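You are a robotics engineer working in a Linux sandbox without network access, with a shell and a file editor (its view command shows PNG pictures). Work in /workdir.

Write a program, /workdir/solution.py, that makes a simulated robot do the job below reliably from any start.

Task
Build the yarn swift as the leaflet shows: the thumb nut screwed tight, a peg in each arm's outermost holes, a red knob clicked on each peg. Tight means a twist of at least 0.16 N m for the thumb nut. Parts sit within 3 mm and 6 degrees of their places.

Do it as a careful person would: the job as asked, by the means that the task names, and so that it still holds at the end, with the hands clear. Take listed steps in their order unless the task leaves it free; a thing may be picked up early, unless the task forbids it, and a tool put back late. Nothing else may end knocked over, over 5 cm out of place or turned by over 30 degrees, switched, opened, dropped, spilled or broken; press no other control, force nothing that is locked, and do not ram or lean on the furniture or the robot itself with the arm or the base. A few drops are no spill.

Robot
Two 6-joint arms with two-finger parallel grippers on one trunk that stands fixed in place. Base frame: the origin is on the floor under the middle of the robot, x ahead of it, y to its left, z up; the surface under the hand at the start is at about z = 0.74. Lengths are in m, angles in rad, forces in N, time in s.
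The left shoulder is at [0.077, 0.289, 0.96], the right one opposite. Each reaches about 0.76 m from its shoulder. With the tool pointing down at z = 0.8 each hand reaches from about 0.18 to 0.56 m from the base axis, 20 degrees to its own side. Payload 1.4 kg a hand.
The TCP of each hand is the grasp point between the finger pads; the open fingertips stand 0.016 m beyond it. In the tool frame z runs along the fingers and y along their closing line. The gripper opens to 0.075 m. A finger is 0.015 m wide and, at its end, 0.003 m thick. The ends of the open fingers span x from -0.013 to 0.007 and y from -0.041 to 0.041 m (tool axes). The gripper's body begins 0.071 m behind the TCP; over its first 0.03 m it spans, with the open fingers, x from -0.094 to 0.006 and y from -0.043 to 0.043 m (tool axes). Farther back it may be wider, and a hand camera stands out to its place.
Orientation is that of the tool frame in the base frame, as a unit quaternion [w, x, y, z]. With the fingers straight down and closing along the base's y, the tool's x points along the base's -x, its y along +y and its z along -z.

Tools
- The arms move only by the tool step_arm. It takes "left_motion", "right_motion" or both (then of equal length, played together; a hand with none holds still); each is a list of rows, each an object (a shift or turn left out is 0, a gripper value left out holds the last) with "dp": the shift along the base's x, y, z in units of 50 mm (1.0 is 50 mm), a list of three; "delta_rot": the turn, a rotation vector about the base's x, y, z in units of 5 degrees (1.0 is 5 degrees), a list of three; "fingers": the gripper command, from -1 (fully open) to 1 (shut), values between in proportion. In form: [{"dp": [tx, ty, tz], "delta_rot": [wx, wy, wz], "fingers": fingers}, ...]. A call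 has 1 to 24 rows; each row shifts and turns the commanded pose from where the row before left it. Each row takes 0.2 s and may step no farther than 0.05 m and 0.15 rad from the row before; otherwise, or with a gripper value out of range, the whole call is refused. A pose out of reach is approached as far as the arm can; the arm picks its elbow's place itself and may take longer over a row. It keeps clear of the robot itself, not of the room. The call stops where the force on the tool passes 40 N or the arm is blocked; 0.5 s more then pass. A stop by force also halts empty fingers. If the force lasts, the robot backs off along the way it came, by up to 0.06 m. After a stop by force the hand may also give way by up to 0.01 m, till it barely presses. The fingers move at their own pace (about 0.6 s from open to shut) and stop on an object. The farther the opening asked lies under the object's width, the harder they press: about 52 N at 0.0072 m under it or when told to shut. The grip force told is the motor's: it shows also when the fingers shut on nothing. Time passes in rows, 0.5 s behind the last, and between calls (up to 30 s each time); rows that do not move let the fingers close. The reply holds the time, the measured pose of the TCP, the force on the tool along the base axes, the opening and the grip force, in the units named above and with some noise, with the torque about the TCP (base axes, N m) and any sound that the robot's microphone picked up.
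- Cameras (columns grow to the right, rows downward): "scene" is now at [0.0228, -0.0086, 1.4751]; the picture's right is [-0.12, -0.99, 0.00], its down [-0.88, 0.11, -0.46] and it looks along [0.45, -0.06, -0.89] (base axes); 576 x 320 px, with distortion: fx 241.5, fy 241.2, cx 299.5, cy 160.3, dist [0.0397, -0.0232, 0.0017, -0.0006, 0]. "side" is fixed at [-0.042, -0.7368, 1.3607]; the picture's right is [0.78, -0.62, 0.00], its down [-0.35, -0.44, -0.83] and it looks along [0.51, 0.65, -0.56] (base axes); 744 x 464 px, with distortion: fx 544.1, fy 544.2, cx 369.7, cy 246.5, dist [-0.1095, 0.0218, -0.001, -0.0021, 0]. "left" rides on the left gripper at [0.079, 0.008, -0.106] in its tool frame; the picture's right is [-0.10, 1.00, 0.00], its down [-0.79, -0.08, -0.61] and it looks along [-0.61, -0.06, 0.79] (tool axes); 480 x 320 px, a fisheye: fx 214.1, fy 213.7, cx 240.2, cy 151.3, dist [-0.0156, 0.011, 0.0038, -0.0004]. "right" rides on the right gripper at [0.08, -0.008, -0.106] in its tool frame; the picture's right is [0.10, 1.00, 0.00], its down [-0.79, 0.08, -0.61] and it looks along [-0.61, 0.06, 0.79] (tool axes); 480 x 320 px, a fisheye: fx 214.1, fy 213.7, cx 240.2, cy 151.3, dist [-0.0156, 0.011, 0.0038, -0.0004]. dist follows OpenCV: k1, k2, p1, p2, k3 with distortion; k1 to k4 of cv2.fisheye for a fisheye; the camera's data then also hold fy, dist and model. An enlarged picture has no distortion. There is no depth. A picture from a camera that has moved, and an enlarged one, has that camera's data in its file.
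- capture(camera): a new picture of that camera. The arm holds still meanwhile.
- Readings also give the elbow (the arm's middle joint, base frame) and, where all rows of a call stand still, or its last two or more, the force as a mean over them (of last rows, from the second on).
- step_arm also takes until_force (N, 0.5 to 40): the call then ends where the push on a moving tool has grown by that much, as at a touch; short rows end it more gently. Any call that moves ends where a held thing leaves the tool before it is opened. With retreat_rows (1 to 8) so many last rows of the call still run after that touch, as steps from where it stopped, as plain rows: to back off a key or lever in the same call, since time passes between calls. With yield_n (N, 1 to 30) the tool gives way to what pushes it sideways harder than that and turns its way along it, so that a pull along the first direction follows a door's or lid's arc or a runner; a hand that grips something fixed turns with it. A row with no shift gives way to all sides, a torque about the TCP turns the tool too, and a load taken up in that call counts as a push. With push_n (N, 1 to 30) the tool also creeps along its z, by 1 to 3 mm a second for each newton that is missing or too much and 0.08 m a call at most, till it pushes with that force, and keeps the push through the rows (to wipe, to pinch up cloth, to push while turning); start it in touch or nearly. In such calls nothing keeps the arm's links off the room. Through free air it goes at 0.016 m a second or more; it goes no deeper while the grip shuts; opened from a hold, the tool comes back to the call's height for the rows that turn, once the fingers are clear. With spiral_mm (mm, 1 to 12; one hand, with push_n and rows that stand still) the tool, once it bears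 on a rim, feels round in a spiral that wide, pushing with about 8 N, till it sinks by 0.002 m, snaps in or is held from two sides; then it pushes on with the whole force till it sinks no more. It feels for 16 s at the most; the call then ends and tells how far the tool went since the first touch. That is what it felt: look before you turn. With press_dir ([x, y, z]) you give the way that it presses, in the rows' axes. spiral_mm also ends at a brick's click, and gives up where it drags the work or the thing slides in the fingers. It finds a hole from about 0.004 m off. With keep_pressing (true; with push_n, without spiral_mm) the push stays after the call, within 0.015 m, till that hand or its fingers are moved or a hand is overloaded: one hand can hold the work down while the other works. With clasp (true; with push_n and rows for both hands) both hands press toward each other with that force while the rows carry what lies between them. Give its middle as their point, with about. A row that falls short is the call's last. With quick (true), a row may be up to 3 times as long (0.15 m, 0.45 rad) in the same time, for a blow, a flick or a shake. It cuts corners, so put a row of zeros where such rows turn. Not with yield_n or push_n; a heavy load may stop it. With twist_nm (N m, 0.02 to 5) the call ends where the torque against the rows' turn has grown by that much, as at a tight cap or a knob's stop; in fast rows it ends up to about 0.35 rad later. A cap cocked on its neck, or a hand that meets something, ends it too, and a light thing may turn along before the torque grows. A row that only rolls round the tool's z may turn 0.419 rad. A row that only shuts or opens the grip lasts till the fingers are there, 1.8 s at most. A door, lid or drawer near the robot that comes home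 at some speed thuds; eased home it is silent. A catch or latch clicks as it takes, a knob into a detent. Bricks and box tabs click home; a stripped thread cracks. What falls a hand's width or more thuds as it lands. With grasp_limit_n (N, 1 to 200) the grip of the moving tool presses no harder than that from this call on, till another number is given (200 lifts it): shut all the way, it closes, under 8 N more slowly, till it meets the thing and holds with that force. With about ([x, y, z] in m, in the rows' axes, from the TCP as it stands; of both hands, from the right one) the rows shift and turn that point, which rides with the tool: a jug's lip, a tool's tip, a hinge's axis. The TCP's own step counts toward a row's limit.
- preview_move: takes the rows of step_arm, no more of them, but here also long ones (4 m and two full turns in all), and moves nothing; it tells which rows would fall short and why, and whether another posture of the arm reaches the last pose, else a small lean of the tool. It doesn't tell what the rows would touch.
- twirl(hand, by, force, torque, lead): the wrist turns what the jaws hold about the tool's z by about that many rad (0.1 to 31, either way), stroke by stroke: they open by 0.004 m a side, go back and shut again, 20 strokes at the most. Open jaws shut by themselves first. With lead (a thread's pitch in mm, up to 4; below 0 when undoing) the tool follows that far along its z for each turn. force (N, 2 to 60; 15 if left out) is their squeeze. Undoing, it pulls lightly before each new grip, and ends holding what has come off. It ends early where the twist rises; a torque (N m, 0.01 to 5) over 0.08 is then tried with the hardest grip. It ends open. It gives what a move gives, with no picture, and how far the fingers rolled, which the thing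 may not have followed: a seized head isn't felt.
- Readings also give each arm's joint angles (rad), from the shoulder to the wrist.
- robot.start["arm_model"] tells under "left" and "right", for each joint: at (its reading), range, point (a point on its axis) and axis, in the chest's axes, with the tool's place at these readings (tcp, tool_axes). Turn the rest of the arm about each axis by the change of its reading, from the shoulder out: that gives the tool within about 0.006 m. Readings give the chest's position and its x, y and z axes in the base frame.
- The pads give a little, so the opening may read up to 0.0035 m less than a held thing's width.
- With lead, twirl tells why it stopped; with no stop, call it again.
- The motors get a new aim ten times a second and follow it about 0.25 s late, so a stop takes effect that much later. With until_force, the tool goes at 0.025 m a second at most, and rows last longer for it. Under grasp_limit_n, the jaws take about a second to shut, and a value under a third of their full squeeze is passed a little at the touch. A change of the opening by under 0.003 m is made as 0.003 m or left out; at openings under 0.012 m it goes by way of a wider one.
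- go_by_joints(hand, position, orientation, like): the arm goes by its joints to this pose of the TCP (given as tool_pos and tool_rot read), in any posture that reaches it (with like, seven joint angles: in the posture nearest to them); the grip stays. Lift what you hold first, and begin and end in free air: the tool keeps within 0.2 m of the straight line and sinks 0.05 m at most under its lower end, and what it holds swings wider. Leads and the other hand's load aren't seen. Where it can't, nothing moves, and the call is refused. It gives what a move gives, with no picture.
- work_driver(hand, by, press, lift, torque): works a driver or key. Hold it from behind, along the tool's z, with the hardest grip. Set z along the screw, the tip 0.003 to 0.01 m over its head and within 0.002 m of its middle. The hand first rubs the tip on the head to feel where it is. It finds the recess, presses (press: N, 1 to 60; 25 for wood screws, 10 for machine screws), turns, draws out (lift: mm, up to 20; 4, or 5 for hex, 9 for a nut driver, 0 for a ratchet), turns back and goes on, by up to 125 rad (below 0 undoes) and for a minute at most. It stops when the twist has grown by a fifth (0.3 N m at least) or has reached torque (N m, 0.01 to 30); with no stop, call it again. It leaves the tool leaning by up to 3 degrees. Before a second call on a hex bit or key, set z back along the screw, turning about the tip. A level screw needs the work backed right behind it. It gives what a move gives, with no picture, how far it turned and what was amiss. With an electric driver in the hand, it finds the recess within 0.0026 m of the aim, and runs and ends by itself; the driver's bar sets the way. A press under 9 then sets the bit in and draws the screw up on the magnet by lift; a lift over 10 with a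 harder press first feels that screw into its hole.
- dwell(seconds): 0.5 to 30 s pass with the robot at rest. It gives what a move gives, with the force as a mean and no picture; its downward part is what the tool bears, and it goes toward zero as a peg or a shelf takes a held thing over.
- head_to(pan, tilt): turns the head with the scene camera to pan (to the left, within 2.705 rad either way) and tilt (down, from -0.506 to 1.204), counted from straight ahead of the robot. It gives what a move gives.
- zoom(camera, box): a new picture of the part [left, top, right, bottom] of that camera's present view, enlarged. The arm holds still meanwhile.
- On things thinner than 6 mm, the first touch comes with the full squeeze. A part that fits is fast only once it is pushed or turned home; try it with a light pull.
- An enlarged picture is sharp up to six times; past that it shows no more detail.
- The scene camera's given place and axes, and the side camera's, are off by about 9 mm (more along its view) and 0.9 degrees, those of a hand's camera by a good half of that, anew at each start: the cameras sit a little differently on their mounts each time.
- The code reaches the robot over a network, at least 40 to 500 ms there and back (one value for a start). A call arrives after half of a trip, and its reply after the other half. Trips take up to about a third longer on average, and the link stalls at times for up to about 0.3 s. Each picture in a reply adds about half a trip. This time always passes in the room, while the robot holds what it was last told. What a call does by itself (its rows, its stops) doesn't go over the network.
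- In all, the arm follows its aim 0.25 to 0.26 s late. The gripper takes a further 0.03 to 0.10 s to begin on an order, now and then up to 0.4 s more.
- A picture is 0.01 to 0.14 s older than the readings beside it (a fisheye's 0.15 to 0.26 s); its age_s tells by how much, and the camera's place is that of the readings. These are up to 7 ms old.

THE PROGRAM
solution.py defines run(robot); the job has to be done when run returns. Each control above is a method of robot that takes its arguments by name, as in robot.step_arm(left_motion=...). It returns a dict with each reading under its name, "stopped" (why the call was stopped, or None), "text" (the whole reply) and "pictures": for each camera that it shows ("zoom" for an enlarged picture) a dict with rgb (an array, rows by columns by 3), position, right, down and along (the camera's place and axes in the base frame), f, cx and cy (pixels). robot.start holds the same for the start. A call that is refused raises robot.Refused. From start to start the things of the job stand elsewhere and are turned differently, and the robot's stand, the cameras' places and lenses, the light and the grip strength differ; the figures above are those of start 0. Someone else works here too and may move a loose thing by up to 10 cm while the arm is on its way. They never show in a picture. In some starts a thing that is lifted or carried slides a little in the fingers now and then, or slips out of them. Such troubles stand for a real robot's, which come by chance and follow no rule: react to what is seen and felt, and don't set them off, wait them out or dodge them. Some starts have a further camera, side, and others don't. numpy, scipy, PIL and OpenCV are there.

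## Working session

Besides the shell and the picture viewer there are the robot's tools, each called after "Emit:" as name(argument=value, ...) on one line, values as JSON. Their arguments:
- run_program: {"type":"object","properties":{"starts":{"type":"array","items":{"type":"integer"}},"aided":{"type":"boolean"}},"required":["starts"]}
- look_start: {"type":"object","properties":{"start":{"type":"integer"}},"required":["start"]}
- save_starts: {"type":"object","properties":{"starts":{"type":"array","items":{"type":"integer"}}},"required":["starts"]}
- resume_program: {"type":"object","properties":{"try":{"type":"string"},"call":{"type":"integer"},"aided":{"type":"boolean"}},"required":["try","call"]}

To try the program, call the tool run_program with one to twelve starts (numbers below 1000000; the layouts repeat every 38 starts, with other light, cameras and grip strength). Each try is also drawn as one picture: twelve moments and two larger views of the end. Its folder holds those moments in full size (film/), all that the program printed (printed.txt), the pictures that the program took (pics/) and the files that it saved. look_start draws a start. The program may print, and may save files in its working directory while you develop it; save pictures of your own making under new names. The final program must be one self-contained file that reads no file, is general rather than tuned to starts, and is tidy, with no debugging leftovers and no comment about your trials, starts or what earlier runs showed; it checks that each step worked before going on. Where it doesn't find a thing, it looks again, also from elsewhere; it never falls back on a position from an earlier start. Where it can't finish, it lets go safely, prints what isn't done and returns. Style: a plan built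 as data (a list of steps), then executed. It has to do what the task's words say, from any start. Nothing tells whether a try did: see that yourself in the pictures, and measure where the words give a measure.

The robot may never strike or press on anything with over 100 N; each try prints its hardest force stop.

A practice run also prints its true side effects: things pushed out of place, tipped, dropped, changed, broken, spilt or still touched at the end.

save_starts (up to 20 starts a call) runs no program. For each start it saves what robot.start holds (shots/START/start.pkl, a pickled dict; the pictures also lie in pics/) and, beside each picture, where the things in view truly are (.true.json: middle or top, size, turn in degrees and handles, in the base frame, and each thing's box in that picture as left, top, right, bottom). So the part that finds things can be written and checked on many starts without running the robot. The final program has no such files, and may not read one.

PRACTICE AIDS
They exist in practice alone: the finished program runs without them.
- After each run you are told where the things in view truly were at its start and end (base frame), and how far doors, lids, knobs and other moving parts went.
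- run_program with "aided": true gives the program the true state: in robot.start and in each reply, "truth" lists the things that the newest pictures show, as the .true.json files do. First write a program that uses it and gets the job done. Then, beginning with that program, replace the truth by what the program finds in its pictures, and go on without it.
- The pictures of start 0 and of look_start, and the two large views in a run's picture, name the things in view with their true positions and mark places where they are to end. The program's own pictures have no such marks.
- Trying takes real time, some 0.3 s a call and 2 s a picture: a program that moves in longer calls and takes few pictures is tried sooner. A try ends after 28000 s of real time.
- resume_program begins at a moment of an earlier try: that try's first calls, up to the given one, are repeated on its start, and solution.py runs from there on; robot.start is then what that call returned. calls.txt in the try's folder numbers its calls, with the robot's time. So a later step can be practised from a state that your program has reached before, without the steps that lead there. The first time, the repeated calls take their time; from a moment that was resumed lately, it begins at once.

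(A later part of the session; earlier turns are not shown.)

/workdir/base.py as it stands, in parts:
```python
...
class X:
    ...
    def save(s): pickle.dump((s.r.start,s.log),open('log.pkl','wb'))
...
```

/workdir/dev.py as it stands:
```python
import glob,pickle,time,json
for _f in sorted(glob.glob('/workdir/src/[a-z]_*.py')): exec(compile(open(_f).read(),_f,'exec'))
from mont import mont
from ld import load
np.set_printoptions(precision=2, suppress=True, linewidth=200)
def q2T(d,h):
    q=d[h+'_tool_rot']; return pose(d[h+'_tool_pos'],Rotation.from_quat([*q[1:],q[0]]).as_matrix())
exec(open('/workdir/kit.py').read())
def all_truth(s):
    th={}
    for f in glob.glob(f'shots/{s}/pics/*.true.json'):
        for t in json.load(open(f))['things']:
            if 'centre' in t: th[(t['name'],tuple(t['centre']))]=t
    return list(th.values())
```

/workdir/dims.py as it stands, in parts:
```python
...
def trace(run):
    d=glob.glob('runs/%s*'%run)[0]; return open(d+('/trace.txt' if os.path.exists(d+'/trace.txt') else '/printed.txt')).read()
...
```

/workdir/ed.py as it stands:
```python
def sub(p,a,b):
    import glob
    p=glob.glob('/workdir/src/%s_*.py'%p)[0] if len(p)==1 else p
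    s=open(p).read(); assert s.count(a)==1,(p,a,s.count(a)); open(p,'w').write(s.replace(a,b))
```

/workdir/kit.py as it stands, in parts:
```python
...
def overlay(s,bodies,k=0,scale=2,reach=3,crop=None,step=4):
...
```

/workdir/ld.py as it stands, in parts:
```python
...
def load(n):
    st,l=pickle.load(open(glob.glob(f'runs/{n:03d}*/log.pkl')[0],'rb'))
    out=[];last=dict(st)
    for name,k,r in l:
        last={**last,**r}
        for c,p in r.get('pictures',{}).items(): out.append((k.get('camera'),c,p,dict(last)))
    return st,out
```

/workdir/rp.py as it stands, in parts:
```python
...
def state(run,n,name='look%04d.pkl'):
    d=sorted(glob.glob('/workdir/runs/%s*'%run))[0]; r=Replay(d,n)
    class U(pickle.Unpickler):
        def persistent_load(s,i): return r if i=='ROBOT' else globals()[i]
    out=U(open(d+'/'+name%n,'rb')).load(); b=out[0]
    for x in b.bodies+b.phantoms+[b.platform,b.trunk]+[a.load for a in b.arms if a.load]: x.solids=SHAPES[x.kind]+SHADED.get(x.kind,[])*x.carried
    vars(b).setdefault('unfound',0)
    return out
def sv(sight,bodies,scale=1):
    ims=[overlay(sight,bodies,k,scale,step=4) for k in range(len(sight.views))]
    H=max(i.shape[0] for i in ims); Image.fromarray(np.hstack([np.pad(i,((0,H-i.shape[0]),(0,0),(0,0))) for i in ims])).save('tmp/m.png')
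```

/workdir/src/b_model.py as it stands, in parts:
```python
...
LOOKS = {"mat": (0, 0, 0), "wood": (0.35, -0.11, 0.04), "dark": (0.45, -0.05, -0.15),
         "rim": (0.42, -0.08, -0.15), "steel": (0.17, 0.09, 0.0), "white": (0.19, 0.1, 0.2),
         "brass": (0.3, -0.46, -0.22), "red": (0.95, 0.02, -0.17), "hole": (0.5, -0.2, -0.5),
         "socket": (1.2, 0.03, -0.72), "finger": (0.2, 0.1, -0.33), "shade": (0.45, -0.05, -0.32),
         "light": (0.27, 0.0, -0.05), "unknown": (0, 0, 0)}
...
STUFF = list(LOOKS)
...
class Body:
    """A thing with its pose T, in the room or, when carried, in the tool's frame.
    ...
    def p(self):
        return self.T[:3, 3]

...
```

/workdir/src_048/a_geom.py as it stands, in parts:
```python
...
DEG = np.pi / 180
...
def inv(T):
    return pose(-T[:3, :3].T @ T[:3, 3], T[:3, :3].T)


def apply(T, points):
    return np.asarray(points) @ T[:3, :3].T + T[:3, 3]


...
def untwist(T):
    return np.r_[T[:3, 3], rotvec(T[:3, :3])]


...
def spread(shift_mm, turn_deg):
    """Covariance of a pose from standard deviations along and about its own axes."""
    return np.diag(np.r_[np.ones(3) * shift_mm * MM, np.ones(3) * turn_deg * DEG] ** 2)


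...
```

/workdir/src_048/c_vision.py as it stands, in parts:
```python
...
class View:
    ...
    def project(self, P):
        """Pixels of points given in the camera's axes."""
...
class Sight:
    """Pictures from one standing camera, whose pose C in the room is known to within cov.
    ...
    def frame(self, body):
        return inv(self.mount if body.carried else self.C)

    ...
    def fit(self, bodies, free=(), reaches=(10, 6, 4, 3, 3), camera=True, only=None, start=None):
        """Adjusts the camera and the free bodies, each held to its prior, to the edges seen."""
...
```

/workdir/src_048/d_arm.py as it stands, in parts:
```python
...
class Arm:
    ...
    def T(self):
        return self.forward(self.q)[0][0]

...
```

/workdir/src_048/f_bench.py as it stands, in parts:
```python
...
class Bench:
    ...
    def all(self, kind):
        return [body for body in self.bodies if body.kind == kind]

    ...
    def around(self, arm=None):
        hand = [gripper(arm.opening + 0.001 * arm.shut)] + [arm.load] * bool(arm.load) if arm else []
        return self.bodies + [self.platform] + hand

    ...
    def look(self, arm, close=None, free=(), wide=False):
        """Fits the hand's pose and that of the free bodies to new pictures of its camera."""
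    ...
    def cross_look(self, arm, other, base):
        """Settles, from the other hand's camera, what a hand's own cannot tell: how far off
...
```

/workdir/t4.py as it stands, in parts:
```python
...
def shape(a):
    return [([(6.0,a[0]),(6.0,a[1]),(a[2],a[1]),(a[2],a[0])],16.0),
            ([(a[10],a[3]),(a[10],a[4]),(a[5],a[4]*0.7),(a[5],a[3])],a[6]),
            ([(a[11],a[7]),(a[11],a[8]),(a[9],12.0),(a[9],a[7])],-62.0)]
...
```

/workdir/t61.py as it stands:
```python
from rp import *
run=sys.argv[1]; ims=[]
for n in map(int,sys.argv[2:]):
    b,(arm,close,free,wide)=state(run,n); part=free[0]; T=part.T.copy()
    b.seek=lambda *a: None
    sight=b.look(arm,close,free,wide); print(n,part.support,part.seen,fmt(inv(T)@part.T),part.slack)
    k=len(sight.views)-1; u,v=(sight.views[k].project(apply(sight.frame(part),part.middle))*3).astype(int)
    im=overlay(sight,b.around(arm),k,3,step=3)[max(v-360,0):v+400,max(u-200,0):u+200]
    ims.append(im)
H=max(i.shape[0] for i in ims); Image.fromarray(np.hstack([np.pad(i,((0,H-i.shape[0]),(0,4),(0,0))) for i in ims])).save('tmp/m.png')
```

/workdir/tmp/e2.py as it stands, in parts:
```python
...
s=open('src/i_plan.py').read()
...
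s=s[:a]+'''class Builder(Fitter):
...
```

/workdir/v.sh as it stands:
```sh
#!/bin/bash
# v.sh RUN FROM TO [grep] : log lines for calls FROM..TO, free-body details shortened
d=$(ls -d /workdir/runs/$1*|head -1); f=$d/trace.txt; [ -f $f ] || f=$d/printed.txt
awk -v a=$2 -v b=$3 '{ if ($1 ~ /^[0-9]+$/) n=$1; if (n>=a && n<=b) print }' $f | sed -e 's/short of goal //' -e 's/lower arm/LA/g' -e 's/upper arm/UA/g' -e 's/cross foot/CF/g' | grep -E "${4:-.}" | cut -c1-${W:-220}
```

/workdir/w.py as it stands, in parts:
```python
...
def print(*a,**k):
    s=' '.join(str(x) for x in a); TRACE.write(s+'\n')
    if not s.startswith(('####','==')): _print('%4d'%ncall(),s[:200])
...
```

```bash
cd /workdir && W=150 ./v.sh 048_start25 136 225 | grep -v "trim\|travel\|watcher"
```

```text
 140   look [0.1 0.6 1.3 0.1 -0.2 0] board 1.00 | spacer [0 0 0.8 0 0.2 0] 0.68/65  | foot [-0.3 0.4 0 0 0 -0.2] 0.74/78 
 141   cross [0.9 -0.2 -1.2 0 -0.9 0] 0.56/32  base 0.87/165  
 148  soft  [-1.6 0.8 -6.8 0.5 0.8 0] F [-7.4 4.0 1.4] tz 0.00 open 0.0384
 149  push 4 [-2.2 0.5 3.7 0 0.2 0] F [-0.6 -0.9 1.2] tz 0.00 open 0.0384
 149  slide_down left  
 150   soft  [-0.5 1.3 -4.5 0.1 0 -0.2] F [5.0 -1.9 6.7] tz -0.05 open 0.0384
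 151   soft  [-1 -0 -13 0 0 -0] F [0.1 -1.6 7.7] tz 0.09 open 0.0384
 151   -> slide_down False
the spacer did not go in; once more
 152  soft  [-1.0 1.0 0 0 -0.1 0] F [-0.2 -0.4 -3.5] tz -0.02 open 0.0384
 152  line_up left foot@[451, 95, 749]  0.072 right 0.002
 154   look [0.5 0 -1.0 -0.2 0.2 0.2] board 0.90 | spacer [-1.1 0.3 1.2 -0.1 3.0 0] 0.81/109  | foot [-0.7 -0.1 0 0 0 0] 0.81/155 
 155   cross [0.7 -0.2 -1.1 0.1 -3.0 0] 0.70/27  base 0.79/159  
 158   look [-0.7 -0.1 0.8 0 -0.1 -0.1] board 1.00 | spacer [0 0 0.9 0 0.2 0] 0.68/71  | foot [-0.4 0.2 0 0 0 -0.1] 0.76/80 
 159   cross [0.7 -0.2 -1.0 0 -1.1 0] 0.58/31  base 0.90/172  
 164  soft  [-1.5 1.3 -6.5 0.5 0.9 0.1] F [-5.4 2.6 1.6] tz -0.04 open 0.0384
 165  push 4 [-1.8 1.0 -6.1 0.6 0.9 0.1] F [-5.2 1.1 4.8] tz 0.02 open 0.0384
 165  slide_down left  
 165   -> slide_down False
the spacer did not go in; once more
 166  soft  [-0.5 1.0 1.1 0.4 0.1 -0.2] F [-0.3 1.3 -3.3] tz -0.02 open 0.0384
 166  line_up left foot@[450, 96, 749]  0.072 right -0.004
 168   look [0.9 0.2 -0.9 0 0.2 0.1] board 0.90 | spacer [-1.3 0.4 1.3 0 3.6 0.1] 0.75/110  | foot [0.5 0 0 0 0 0.1] 0.83/152 
 169   cross [0.8 -0.2 -1.1 0.1 -2.8 0] 0.66/29  base 0.76/162  
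 176   look [-0.4 -0.5 1.1 0 -0.2 -0.1] board 0.67 | spacer [-0.1 0 0.9 0 0.3 0] 0.68/75  | foot [-0.3 0 0 0 0 0.1] 0.74/74 
 177   cross [0.8 -0.2 -1.1 0 -1.3 0] 0.55/33  base 0.89/167  IGNORED
 183   look [-0.3 0 -0.1 0 -0.1 0] board 0.78 | spacer [0 0 -0.1 0 0 0] 0.69/70  | foot [-0.2 -0.2 0 0 0 0] 0.77/77 
 184   cross [0.8 -0.2 -1.2 0 -1.3 0] 0.50/36  base 0.90/170  IGNORED
 185  soft  [-1.6 0.7 -2.3 0.3 0.6 -0.1] F [-4.1 1.7 0.3] tz -0.02 open 0.0384
 185  slide_down left  
 186   soft  [-0.7 0.4 -1.2 0.3 0.2 -0.2] F [6.9 -4.5 -0.4] tz 0.04 open 0.0384
 187   soft  [-1 -1 -11 0 0 -0] F [-1.9 0 5.7] tz 0.04 open 0.0384
 188   soft  [0 1 -12 0 0 0] F [-0.5 -0.1 6.0] tz 0.07 open 0.0384
 188   -> slide_down False
the spacer did not go in; once more
 189  soft  [-1.1 -0.4 0.1 0 -0.1 -0.2] F [-0.4 -0.3 -2.8] tz 0.00 open 0.0384
put the spacer on the bolt: the spacer does not go in
 189 recover
 190  soft  [0.1 -0.1 0.4 0.1 -0.1 -0.1] F [-0.4 -0.3 -1.6] tz -0.03 open 0.0384
 191  soft  [-0.9 0.4 -1.1 0 0 0] F [-0.5 0.3 -3.1] tz -0.01 open 0.0384
== checkpoint real 529s call 191
#### done: find the parts 5 calls
== checkpoint real 541s call 196
 196 insert left foot@[450, 98, 749] 
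 199   look [1.2 -3.5 0.3 -0.2 -0.1 -0.3] board 0.87
 199  line_up left foot@[450, 98, 749]  0.072 right 0
 201   look [0 1.5 -0.9 -0.6 -0.6 0] board 0.91 | spacer [-0.9 0.3 1.0 0.1 1.5 0] 0.95/91  | foot [-0.2 0.4 0 0 0 0] 0.90/359 
 202   cross [-1.2 0.2 0.7 0.1 1.1 0] 0.83/36  base 0.77/133  
 206   look [-0.9 1.1 -1.0 0.1 0.2 0.2] board 1.00 | spacer [0.2 0 0.3 0 -0.3 0] 0.86/63  | foot [-0.2 -0.6 0 0 0 -0.1] 0.93/179 
 207   cross [0 0 -0.7 0.1 0.4 0] 0.92/37  base 0.86/159  
 209   look [0.1 0.3 0 0 0 0] board 0.00 | spacer [0.2 0 0.4 0 -0.4 0] 0.93/54  | foot [-0.2 0 0 0 0 0.1] 0.93/182 
 210   cross [-0.2 0 -0.4 0.1 -0.2 0] 0.89/36  base 0.85/158  
 211  soft  [-0.6 0.1 -1.1 0.1 0.2 0.1] F [-3.4 1.8 -0.6] tz -0.02 open 0.0384
 211  slide_down left  
 212   soft  [0.3 0.2 -1.6 0.2 -0.2 0.1] F [1.5 -0.5 2.8] tz 0.05 open 0.0384
 213   soft  [0.7 -0.3 -2.0 -0.1 -0.2 0.1] F [0 -0.5 2.1] tz -0.07 open 0.0384
 214   soft  [0.9 -0.6 -2.7 -0.1 -0.4 0] F [0.6 -0.2 2.8] tz -0.03 open 0.0384
 215   soft  [0.7 -1.6 -4.0 -0.2 -0.4 0] F [1.7 -0.6 5.8] tz 0.01 open 0.0384
 215   -> slide_down True
 215  let_go left 0.084
 216   grip 0.051 ->0.0514
 219  look [0.3 0.1 0 -0.1 0 -0.1] board 0.94 | foot [0.1 1.0 0 0 0 -0.1] 0.88/360 
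#### done: put the spacer on the bolt 23 calls
== checkpoint real 596s call 219
 219 take <c0.7 left washer@[473, 257, 757] pitch 12 along 0 roll 0 tilt 0>
 221  inspect left washer@[473, 257, 757]
 223   look [1.6 1.3 0.9 -0.4 -0.2 0.2] board 0.80 | washer [-0.9 1.3 0 0 0 -0.5] 1.00/104 
 225  grip 0.000 ->0.0323
```

```bash
cd /workdir && ls -d runs/04[4-8]*50*; W=170 ./v.sh 045_start50 280 300 | grep -v "trim\|travel\|watcher"; W=170 ./v.sh 048_start46 650 664 | grep -v "trim\|travel\|watcher"; python3 t61.py 048_start46 656 661
```

```text
runs/045_start50
 281   look [1.4 -0.4 0.9 -0.4 0.6 -0.1] board 0.99 | nut [0.1 -0.1 0.1 0 0.3 0] 0.77/98 E[-9,-1,1]t1/1 | foot [0.3 -1.8 0 0 0 0.1] 0.87/86 E[-10,-1,0]y-0t0/0 | LA [-1.1 
 282   cross [0 -0.3 -0.4 0.1 -2.1 0] 0.83/18 E[-9,-1,0]t1/1 base 0.71/21 E[-10,-1,0]y-0t0/0 
 285   look [-1.0 0 -0.1 0.2 0.1 -0.1] board 1.00 | nut [0.1 0 0.7 0 0 0] 0.62/58 E[-10,0,2]t1/1 | foot [0.7 -0.8 0 0 0 0.2] 0.76/38 E[-10,0,0]y-0t0/0 | LA [-0.9 0.3 -0.1
 286   cross [0.7 -0.3 -1.2 0.1 -0.7 0] 0.88/17 E[-10,-1,1]t1/1 base 0.88/67 E[-10,0,0]y-0t0/0 
 290   look [0.2 1.0 -0.1 0.3 0 0.2] board 1.00 | nut [0.1 0.1 0.5 0 0 0] 0.58/59 E[-9,1,0]t0/2 | foot [1.3 -2.0 0 0 0 0.2] 0.81/32 E[-9,2,0]y-0t0/0 | LA [-2.1 0.5 0 0.3 
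 291   cross [-0.9 -0.2 0.6 0.1 -0.3 0] 0.89/18 E[-10,1,1]t1/2 base 0.89/66 E[-9,2,0]y-0t0/0 
 293   look [-0.5 0.6 0.7 0 -0.2 0] board 1.00 | nut [-11 0 8 0 72 -0] 0.57/49 E[-11,3,3]t72/2 | foot [0.3 0.2 0 0 0 -0.3] 0.78/36 E[-10,2,0]y-0t0/0 | LA [-0.1 -0.3 0.1 0
 294   cross [1.5 0 0.7 0 0.1 0] 0.43/23 E[-11,2,2]t72/2 base 0.82/28 E[-10,2,0]y-0t0/0 IGNORED
put the thumb nut on the bolt: the nut has turned in the fingers, or its place has
 294 recover
 295  soft  [-0.2 -0.1 -0.5 0.1 0.1 -0.1] F [0.4 -1.0 -1.2] tz 0.01 open 0.0266
 296  soft  [-0.7 -0.2 2.7 -0.3 -0.4 -0.1] F [0.8 -0.8 -3.7] tz -0.01 open 0.0266
== checkpoint real 683s call 296
#### done: find the parts 5 calls
== checkpoint real 693s call 301
 650  look [0.8 0 -1.3 0.2 -0.3 -0.1] board 0.93 | knob [0 -0.8 0 0 0 0] 1.00/26 
 650  forget knob@[478, -43, 749]
 651  -> take True
 651 insert right peg@[267, -25, 809] 
 654   look [0.5 0.8 -1.0 -0.1 -0.3 0.1] board 0.98
 654  line_up right peg@[267, -25, 809]  0.007 left 0
 656   look [0.3 4.1 -1.9 0.3 -0.8 0.6] board 1.00 | knob [0 0 0 0 0 0] 0.00/0  | foot [1.3 0.4 0 0 0 -1.7] 0.90/29  | LA [-1.2 -0.4 -0.2 0.6 0.4 0.3] 0.93/69  | UA [-0.3
 657   cross [-4.0 -0.3 1.2 0 -1.1 0] 1.00/9  base 0.93/74  
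 661   look [0 -0.1 -0.2 0 0 0] board 1.00 | knob [0 0 0 0 0 0] 0.00/0  | foot [0.3 0.3 0 0 0 0] 0.00/0  | LA [-0.2 -0.1 -0.1 0 0.1 -0.1] 1.00/3  | UA [0 0.2 0 0.1 0 0] 1
 662   cross [0.4 0 -0.1 0 -0.4 0] 1.00/11  base 0.91/76  
click knob 4 onto a peg: the knob lies the wrong way in the fingers
 662 recover
 663  soft  [-0.1 0.1 -0.3 0 0.1 0] F [0 -1.0 0.2] tz -0.04 open 0.0227
 664  soft  [0.8 0.5 -2.2 -0.2 0.3 0] F [-0.3 -0.3 -2.3] tz 0.05 open 0.0227
== checkpoint real 2067s call 664
656 0.0 0 [0. 0. 0.] mm [-0.  0.  0.] deg 1.0
661 0.0 0 [0. 0. 0.] mm [-0. -0.  0.] deg 0.1
```

View /workdir/tmp/m.png

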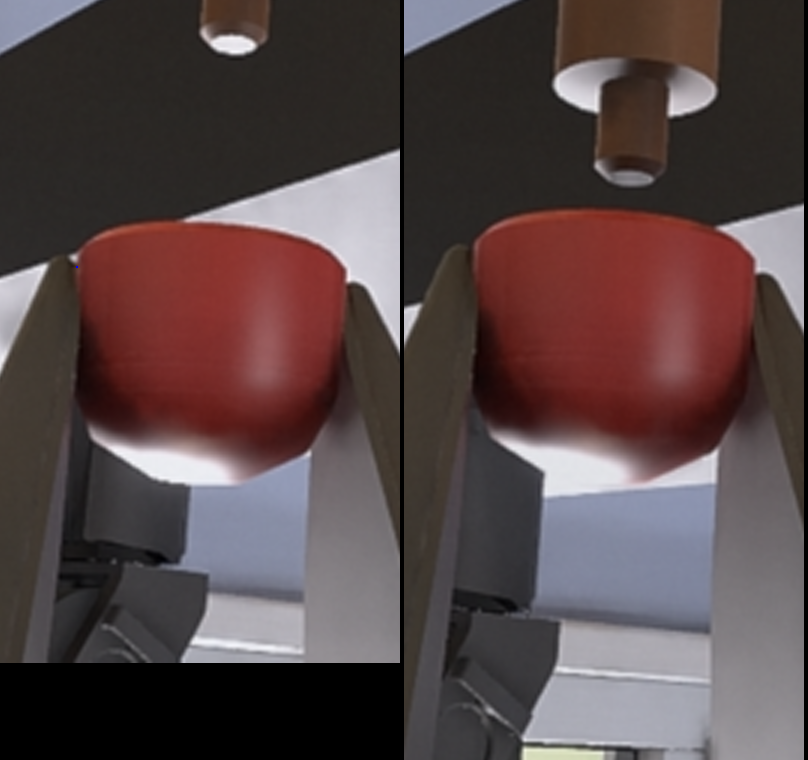

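```bash
cd /workdir && cat > t62.py <<'E'
from rp import *
import re,os
# replay cross looks of a kind over runs
kind=sys.argv[1]
def job(a):
    run,n=a
    b,(arm,other,base)=state(run,n,'cross%04d.pkl'); part=arm.load; T=part.T.copy()
    got=[]
    f=Sight.fit
    def spy(s,bodies,free=(),*a,**k):
        r=f(s,bodies,free,*a,**k); got.append(free[0]); return r
    Sight.fit=spy
    b.cross_look(arm,other,base); Sight.fit=f
    tw=got[-1]; d=untwist(inv(T)@inv(arm.T)@tw.T); d=np.r_[T[:3,:3]@d[:3]*1e3,T[:3,:3]@d[3:]/DEG]
    return (run,n,tw.support,tw.seen,base.support,base.seen,d,not np.allclose(T,part.T))
jobs=[]
for run in sys.argv[2:]:
  for d in sorted(glob.glob('runs/%s*'%run)):
    if not glob.glob(d+'/log.pkl'): continue
    k=None
    for l in open(d+'/trace.txt'):
        w=l.split()
        if len(w)<2 or not w[0].isdigit(): continue
        if w[1]=='take': k=re.search(r'(?:left|right) ([a-z ]+)@',l).group(1)
        if w[1]=='cross' and k==kind and os.path.exists(d+'/cross%04d.pkl'%int(w[0])):
            m=re.search(r'\] ([\d.]+)/(\d+)',l)
            jobs.append(((d.split('/')[1],int(w[0])),(float(m.group(1)),int(m.group(2)),'IGNORED' not in l)))
import multiprocessing as mp
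with mp.Pool(2) as p: res=p.map(job,[j for j,_ in jobs],8)
pickle.dump(res,open('tmp/t62_%s.pkl'%kind,'wb'))
print(len(res),'accepted old',sum(o[2] for _,o in jobs),'new',sum(r[7] for r in res))
print('support pct',np.percentile([r[2] for r in res],[5,25,50]),'seen',np.percentile([r[3] for r in res],[5,25,50]),'base',np.percentile([r[4] for r in res],[5,25,50]))
D=np.array([r[6] for r in res if r[7]]); print('mean',D.mean(0),'sd',D.std(0))
for r,(_,o) in zip(res,jobs):
    if not r[7] or np.linalg.norm(r[6][:3])>4 or np.abs(r[6][3:]).max()>3.5: print(r[0][-7:],r[1],'old %.2f/%d'%o[:2],'new %.2f/%d base %.2f/%d'%r[2:6],r[6].round(1),'' if r[7] else 'IGN')
E
python3 t62.py knob 048 | head -4
python3 - <<'E'
from ed import sub
sub('b','"light": (0.27, 0.0, -0.05), "unknown": (0, 0, 0)}','"light": (0.27, 0.0, -0.05), "unknown": (0.18, 0.1, -0.55)}')
sub('b','"white": (0.22, 0.16, -0.16)}','"white": (0.22, 0.16, -0.16), "unknown": (0.18, 0.12, 0.2)}')
sub('c','''                & (seen[2] == seen[3]) & (seen[2] != STUFF.index("unknown"))
                & (seen[2] != STUFF.index("finger"))
''','''                & (seen[2] == seen[3]) & (seen[2] != STUFF.index("finger"))
                & ((seen[2] != STUFF.index("unknown")) | np.isin(stuff, VIVID))
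''')
sub('b','STUFF = list(LOOKS)\n','STUFF = list(LOOKS)\nVIVID = [STUFF.index("red"), STUFF.index("dark")]         # these show against an unknown background\n')
E
python3 t62.py knob 048 | head -50
```

```text
117 accepted old 75 new 75
support pct [0.   0.64 0.88] seen [ 0.  3. 13.] base [0.88 0.94 0.98]
mean [ 0.2   0.03 -0.19  0.01 -0.14 -0.  ] sd [0.55 0.15 0.97 0.02 0.75 0.01]
start20 611 old 0.88/8 new 0.88/8 base 1.00/41 [ 1.6 -0.  -2.5  0.   0.  -0. ] IGN
117 accepted old 75 new 106
support pct [0.45 0.74 0.86] seen [13. 16. 18.] base [0.82 0.9  0.95]
mean [ 0.19  0.05 -0.17  0.01 -0.19 -0.  ] sd [0.53 0.14 0.92 0.02 0.85 0.01]
start22 542 old 0.60/5 new 0.39/18 base 0.97/97 [-0.3  0.1  0.7  0.  -0.4  0. ] IGN
start22 546 old 0.40/5 new 0.40/15 base 0.95/98 [-0.2  0.1  0.5  0.  -0.6  0. ] IGN
start23 545 old 0.00/0 new 0.41/17 base 0.73/78 [-1.4  0.2  2.2  0.  -0.7 -0. ] IGN
start23 553 old 0.00/0 new 0.56/16 base 0.55/75 [-0.4  0.1  0.7  0.  -0.2  0. ] IGN
start23 556 old 0.00/2 new 0.62/16 base 0.40/72 [-0.8  0.1  1.2  0.  -0.6 -0. ] IGN
start25 749 old 0.54/24 new 0.54/24 base 0.92/83 [-0.3 -0.2  0.6 -0.   1.1  0. ] IGN
start26 545 old 0.20/5 new 0.44/16 base 0.89/83 [-2.2  0.2  3.4 -0.   1.1  0. ] IGN
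start26 558 old 0.00/0 new 0.43/28 base 0.87/84 [-2.1  0.3  3.4  0.   0.7  0. ] IGN
start26 561 old 0.00/0 new 0.50/20 base 0.83/78 [-0.7  0.1  1.3  0.  -1.5  0. ] IGN
start26 564 old 0.00/0 new 0.41/22 base 0.54/78 [-1.2  0.2  2.1  0.  -1.9  0. ] IGN
start26 567 old 0.00/0 new 0.45/22 base 0.45/78 [-0.8  0.2  1.5  0.  -1.5  0. ] IGN
start46 537 old 0.93/15 new 0.88/17 base 0.94/77 [ 2.5 -0.3 -3.8  0.  -1.9 -0. ] 
```

```bash
cd /workdir && cat > t63.py <<'E'
from rp import *
ims=[]
for a in sys.argv[1:]:
    run,n=a.split(':'); n=int(n)
    b,(arm,other,base)=state(run,n,'cross%04d.pkl'); got=[]
    f=Sight.fit
    def spy(s,bodies,free=(),*a,**k):
        r=f(s,bodies,free,*a,**k); got.append((s,bodies,free[0])); return r
    Sight.fit=spy
    b.cross_look(arm,other,base); Sight.fit=f
    s,bodies,tw=got[-1]; k=len(s.views)-1
    u,v=(s.views[k].project(apply(s.frame(tw),tw.middle))*3).astype(int)
    ims.append(overlay(s,bodies,k,3,step=3)[max(v-220,0):v+260,max(u-170,0):u+170]); print(a,tw.support,tw.seen,base.support)
H=max(i.shape[0] for i in ims); Image.fromarray(np.hstack([np.pad(i,((0,H-i.shape[0]),(0,4),(0,0))) for i in ims])).save('tmp/m.png')
E
python3 t63.py 048_start22:542 048_start23:545 048_start25:749 048_start25:125 048_start25:207
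```

```text
048_start22:542 0.3888888888888889 18 0.9690721649484536
048_start23:545 0.4117647058823529 17 0.7307692307692307
048_start25:749 0.5416666666666666 24 0.9156626506024096
048_start25:125 0.5294117647058824 34 0.9017341040462428
048_start25:207 0.918918918918919 37 0.8553459119496856
```

View /workdir/tmp/m.png

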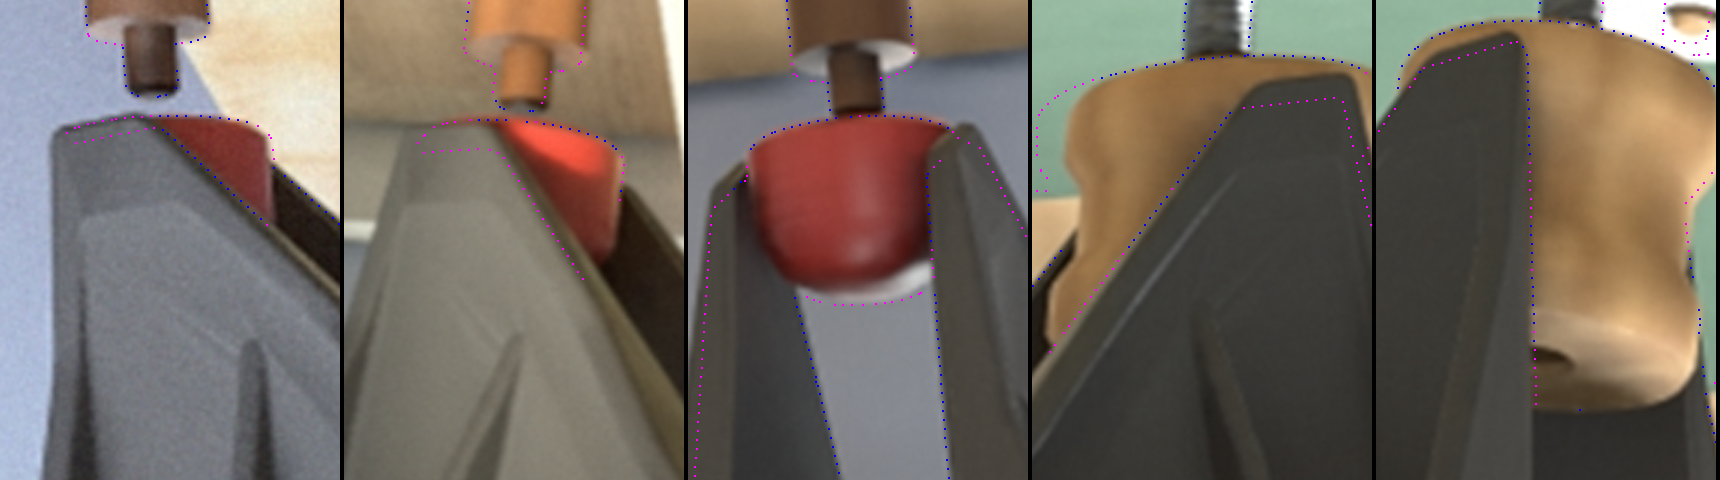

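```bash
cd /workdir && cat > t64.py <<'E'
from rp import *
run=sys.argv[1]; n=int(sys.argv[2])
b,(arm,close,free,wide)=state(run,n)
sight=b.look(arm,close,free,wide); print([(x.kind,round(x.support,2),x.seen) for x in b.around(arm) if x.seen])
sv(sight,b.around(arm),2)
E
python3 t64.py 048_start25 117
```

```text
[('board', np.float64(0.92), 142), ('lower arm', np.float64(0.96), 108), ('washer', np.float64(1.0), 20), ('peg', np.float64(1.0), 9), ('peg', np.float64(1.0), 3), ('peg', np.float64(1.0), 4), ('peg', np.float64(0.73), 15), ('knob', np.float64(1.0), 13), ('knob', np.float64(1.0), 7), ('knob', np.float64(1.0), 18), ('foot', np.float64(0.54), 122), ('nut', np.float64(0.24), 34), ('knob', np.float64(0.75), 16), ('cross foot', np.float64(0.99), 304), ('spacer', np.float64(0.82), 90)]
```

View /workdir/tmp/m.png

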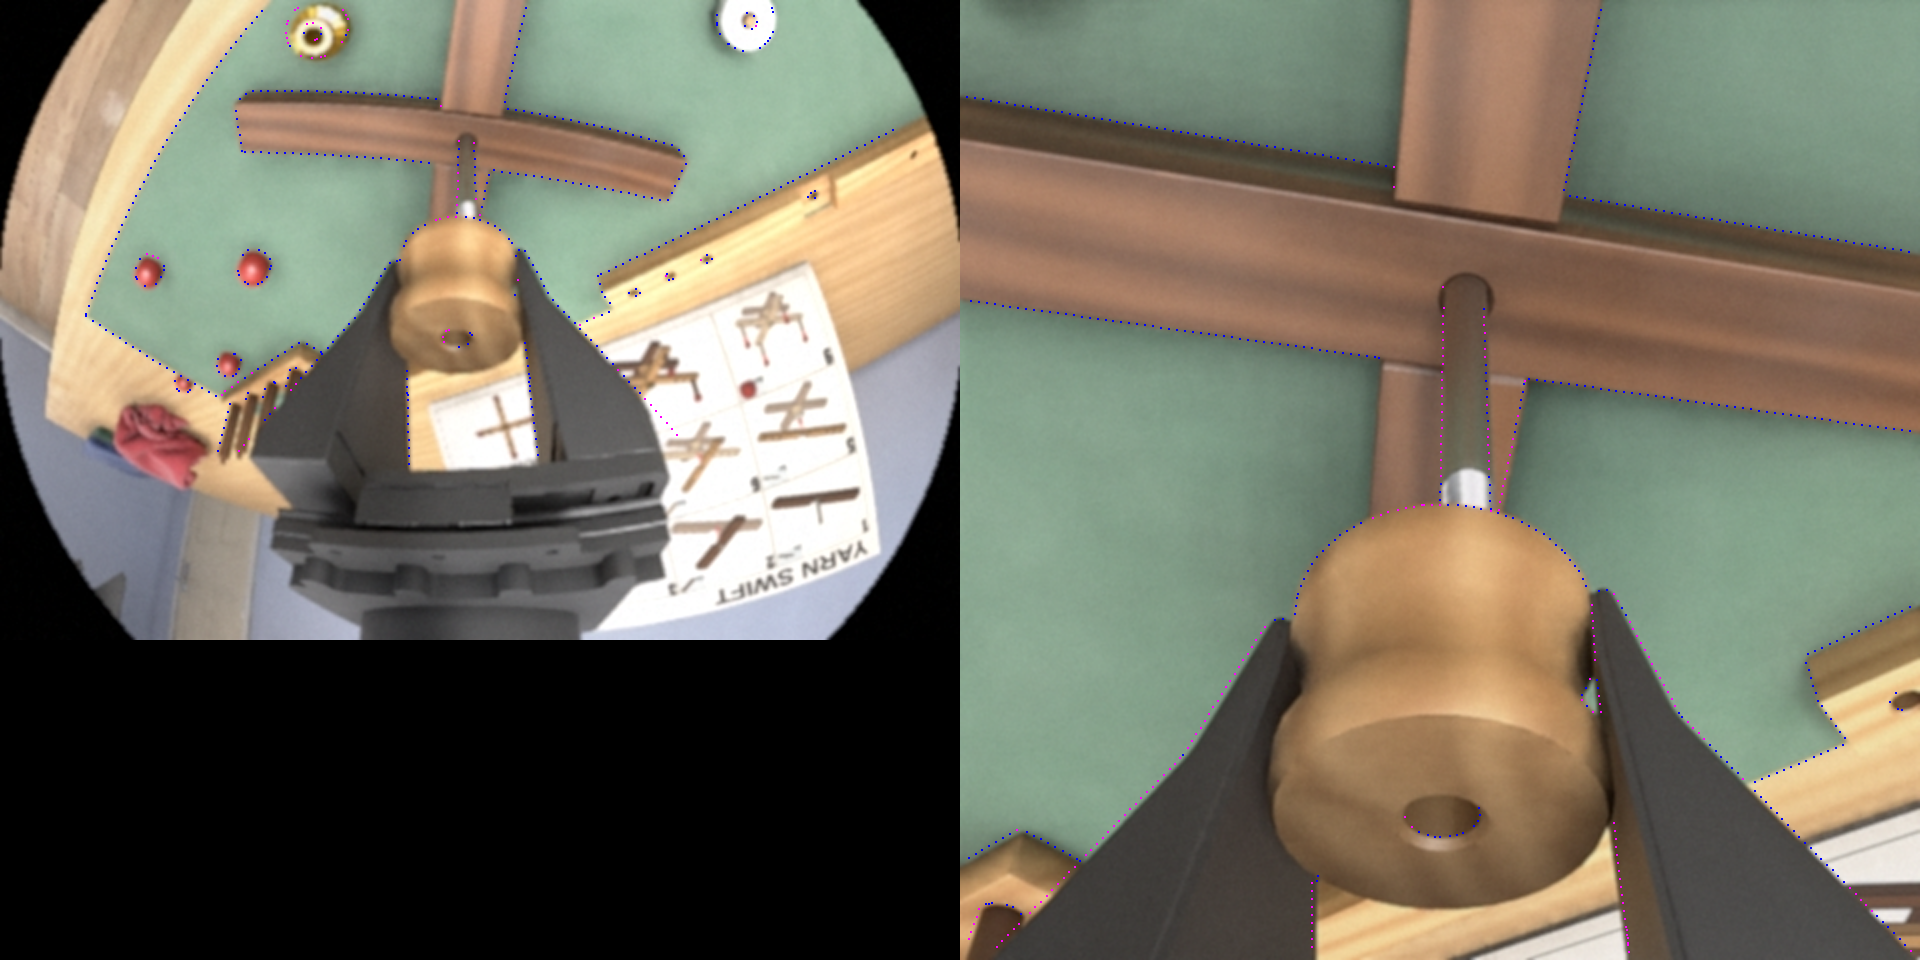

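```bash
cd /workdir && python3 - <<'E'
from ed import sub
sub('f','''        sight.fit(bodies, [twin], (10, 7, 5, 4, 3, 3), only=[base, twin])
        if all(body.support > 0.55 and body.seen > 8 for body in (base, twin)):
            part.T = part.home = inv(arm.T) @ twin.T
            part.slack = 0.1
''','''        best = 0.55
        for reach, doubt in ((10, 0), (16, 1.5)):
            twin.T, twin.cov = arm.T @ held, twin.cov + spread(doubt, 0)
            sight.fit(bodies, [twin], (reach, 10, 7, 5, 4, 3, 3), only=[base, twin])
            if base.support > 0.55 and twin.support > best and min(base.seen, twin.seen) > 8:
                part.T = part.home = inv(arm.T) @ twin.T
                part.slack, best = 0.1, twin.support + 0.2
''')
sub('f','''        part, hand = arm.load, Body("gripper", arm.T)
''','''        part, held, hand = arm.load, arm.load.T, Body("gripper", arm.T)
''')
E
sed -i 's/tw=got\[-1\]; d=untwist(inv(T)@inv(arm.T)@tw.T)/tw=got[-1]; d=untwist(inv(T)@part.T)/' t62.py
for k in spacer washer nut peg knob; do echo $k; python3 t62.py $k 048 | head -24; done
```

```text
spacer
31 accepted old 28 new 31
support pct [0.73 0.83 0.88] seen [26.5 29.5 33. ] base [0.8  0.86 0.88]
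mean [ 0.84 -0.39  0.31 -0.09  0.53  0.02] sd [1.05 0.36 0.59 0.08 1.26 0.02]
washer
23 accepted old 22 new 22
support pct [0.64 0.81 0.93] seen [14. 16. 17.] base [0.77 0.85 0.91]
mean [-0.12 -0.1   0.37 -0.04 -0.19  0.01] sd [0.24 0.11 0.4  0.03 0.61 0.01]
start20 128 old 0.33/18 new 0.39/18 base 0.95/168 [0. 0. 0. 0. 0. 0.] IGN
nut
33 accepted old 33 new 33
support pct [0.52 0.79 0.89] seen [15.6 19.  20. ] base [0.68 0.86 0.91]
mean [-0.04 -0.02  0.1  -0.   -0.35  0.  ] sd [0.38 0.11 0.57 0.02 0.79 0.01]
peg
122 accepted old 114 new 118
support pct [0.79 0.95 0.98] seen [32. 43. 48.] base [0.9  0.94 0.97]
mean [ 0.09 -0.   -0.35  0.01  0.17 -0.01] sd [0.34 0.16 0.79 0.03 0.47 0.01]
start83 418 old 0.23/13 new 0.54/46 base 0.96/103 [0. 0. 0. 0. 0. 0.] IGN
start83 430 old 0.07/45 new 0.10/48 base 0.93/102 [0. 0. 0. 0. 0. 0.] IGN
start83 435 old 0.17/23 new 0.17/59 base 0.87/100 [0. 0. 0. 0. 0. 0.] IGN
start83 438 old 0.14/28 new 0.21/56 base 0.96/103 [0. 0. 0. 0. 0. 0.] IGN
knob
117 accepted old 75 new 108
support pct [0.51 0.71 0.88] seen [12.8 16.  18. ] base [0.85 0.91 0.95]
mean [ 0.2   0.06 -0.16  0.01 -0.21 -0.  ] sd [0.55 0.16 0.98 0.02 0.83 0.01]
start22 542 old 0.60/5 new 0.44/18 base 0.96/99 [0. 0. 0. 0. 0. 0.] IGN
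start23 545 old 0.00/0 new 0.53/17 base 0.83/77 [0. 0. 0. 0. 0. 0.] IGN
start23 556 old 0.00/2 new 0.62/16 base 0.54/72 [0. 0. 0. 0. 0. 0.] IGN
start25 744 old 0.64/25 new 0.65/23 base 0.93/67 [ 2.2  0.6 -3.8  0.  -0.1 -0. ] 
start25 749 old 0.54/24 new 0.52/23 base 0.92/83 [0. 0. 0. 0. 0. 0.] IGN
start26 545 old 0.20/5 new 0.39/18 base 0.92/84 [0. 0. 0. 0. 0. 0.] IGN
start26 558 old 0.00/0 new 0.39/28 base 0.90/81 [0. 0. 0. 0. 0. 0.] IGN
start26 561 old 0.00/0 new 0.48/21 base 0.90/79 [0. 0. 0. 0. 0. 0.] IGN
start26 564 old 0.00/0 new 0.43/23 base 0.79/77 [0. 0. 0. 0. 0. 0.] IGN
start26 567 old 0.00/0 new 0.41/22 base 0.49/77 [0. 0. 0. 0. 0. 0.] IGN
start46 537 old 0.93/15 new 0.88/17 base 0.94/77 [ 2.5 -0.3 -3.8  0.  -1.9 -0. ] 
```

```bash
cd /workdir && python3 t63.py 048_start25:118 048_start25:125 048_start25:159 048_start83:418 048_start20:128; python3 - <<'E'
import pickle
for r in pickle.load(open('/workdir/tmp/t62_spacer.pkl','rb')):
    if '25' in r[0]: print(r[1],'%.2f/%d'%r[2:4],r[6].round(1))
E
```

```text
048_start25:118 0.9473684210526315 19 0.8947368421052632
048_start25:125 0.9411764705882353 34 0.9181286549707602
048_start25:159 0.9375 32 0.8901734104046243
048_start83:418 0.5434782608695652 46 0.9611650485436893
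048_start20:128 0.3888888888888889 18 0.9464285714285714
118 0.95/19 [-1.1 -0.3  1.9 -0.1 -1.6  0. ]
125 0.94/34 [ 3.  -1.  -0.2 -0.1  2.4  0. ]
135 0.93/30 [ 2.3 -0.8  0.1 -0.1  0.2  0. ]
141 0.90/30 [ 2.6 -1.   0.1 -0.1  3.3  0. ]
155 0.96/27 [ 2.1 -0.8  0.4 -0.1  0.5  0. ]
159 0.94/32 [ 2.4 -0.8  0.  -0.1  2.9  0. ]
169 0.90/30 [ 2.1 -0.8  0.3 -0.1  0.9  0. ]
177 0.88/32 [ 2.6 -0.9  0.1 -0.1  2.6  0. ]
184 0.88/34 [ 2.5 -0.9  0.1 -0.1  2.7  0. ]
202 0.82/34 [ 1.1  0.2 -0.9 -0.1  1.1  0. ]
207 0.92/36 [ 0.1 -0.   0.7 -0.1  0.4  0. ]
210 0.88/33 [ 0.2  0.   0.3 -0.1 -0.2  0. ]
```

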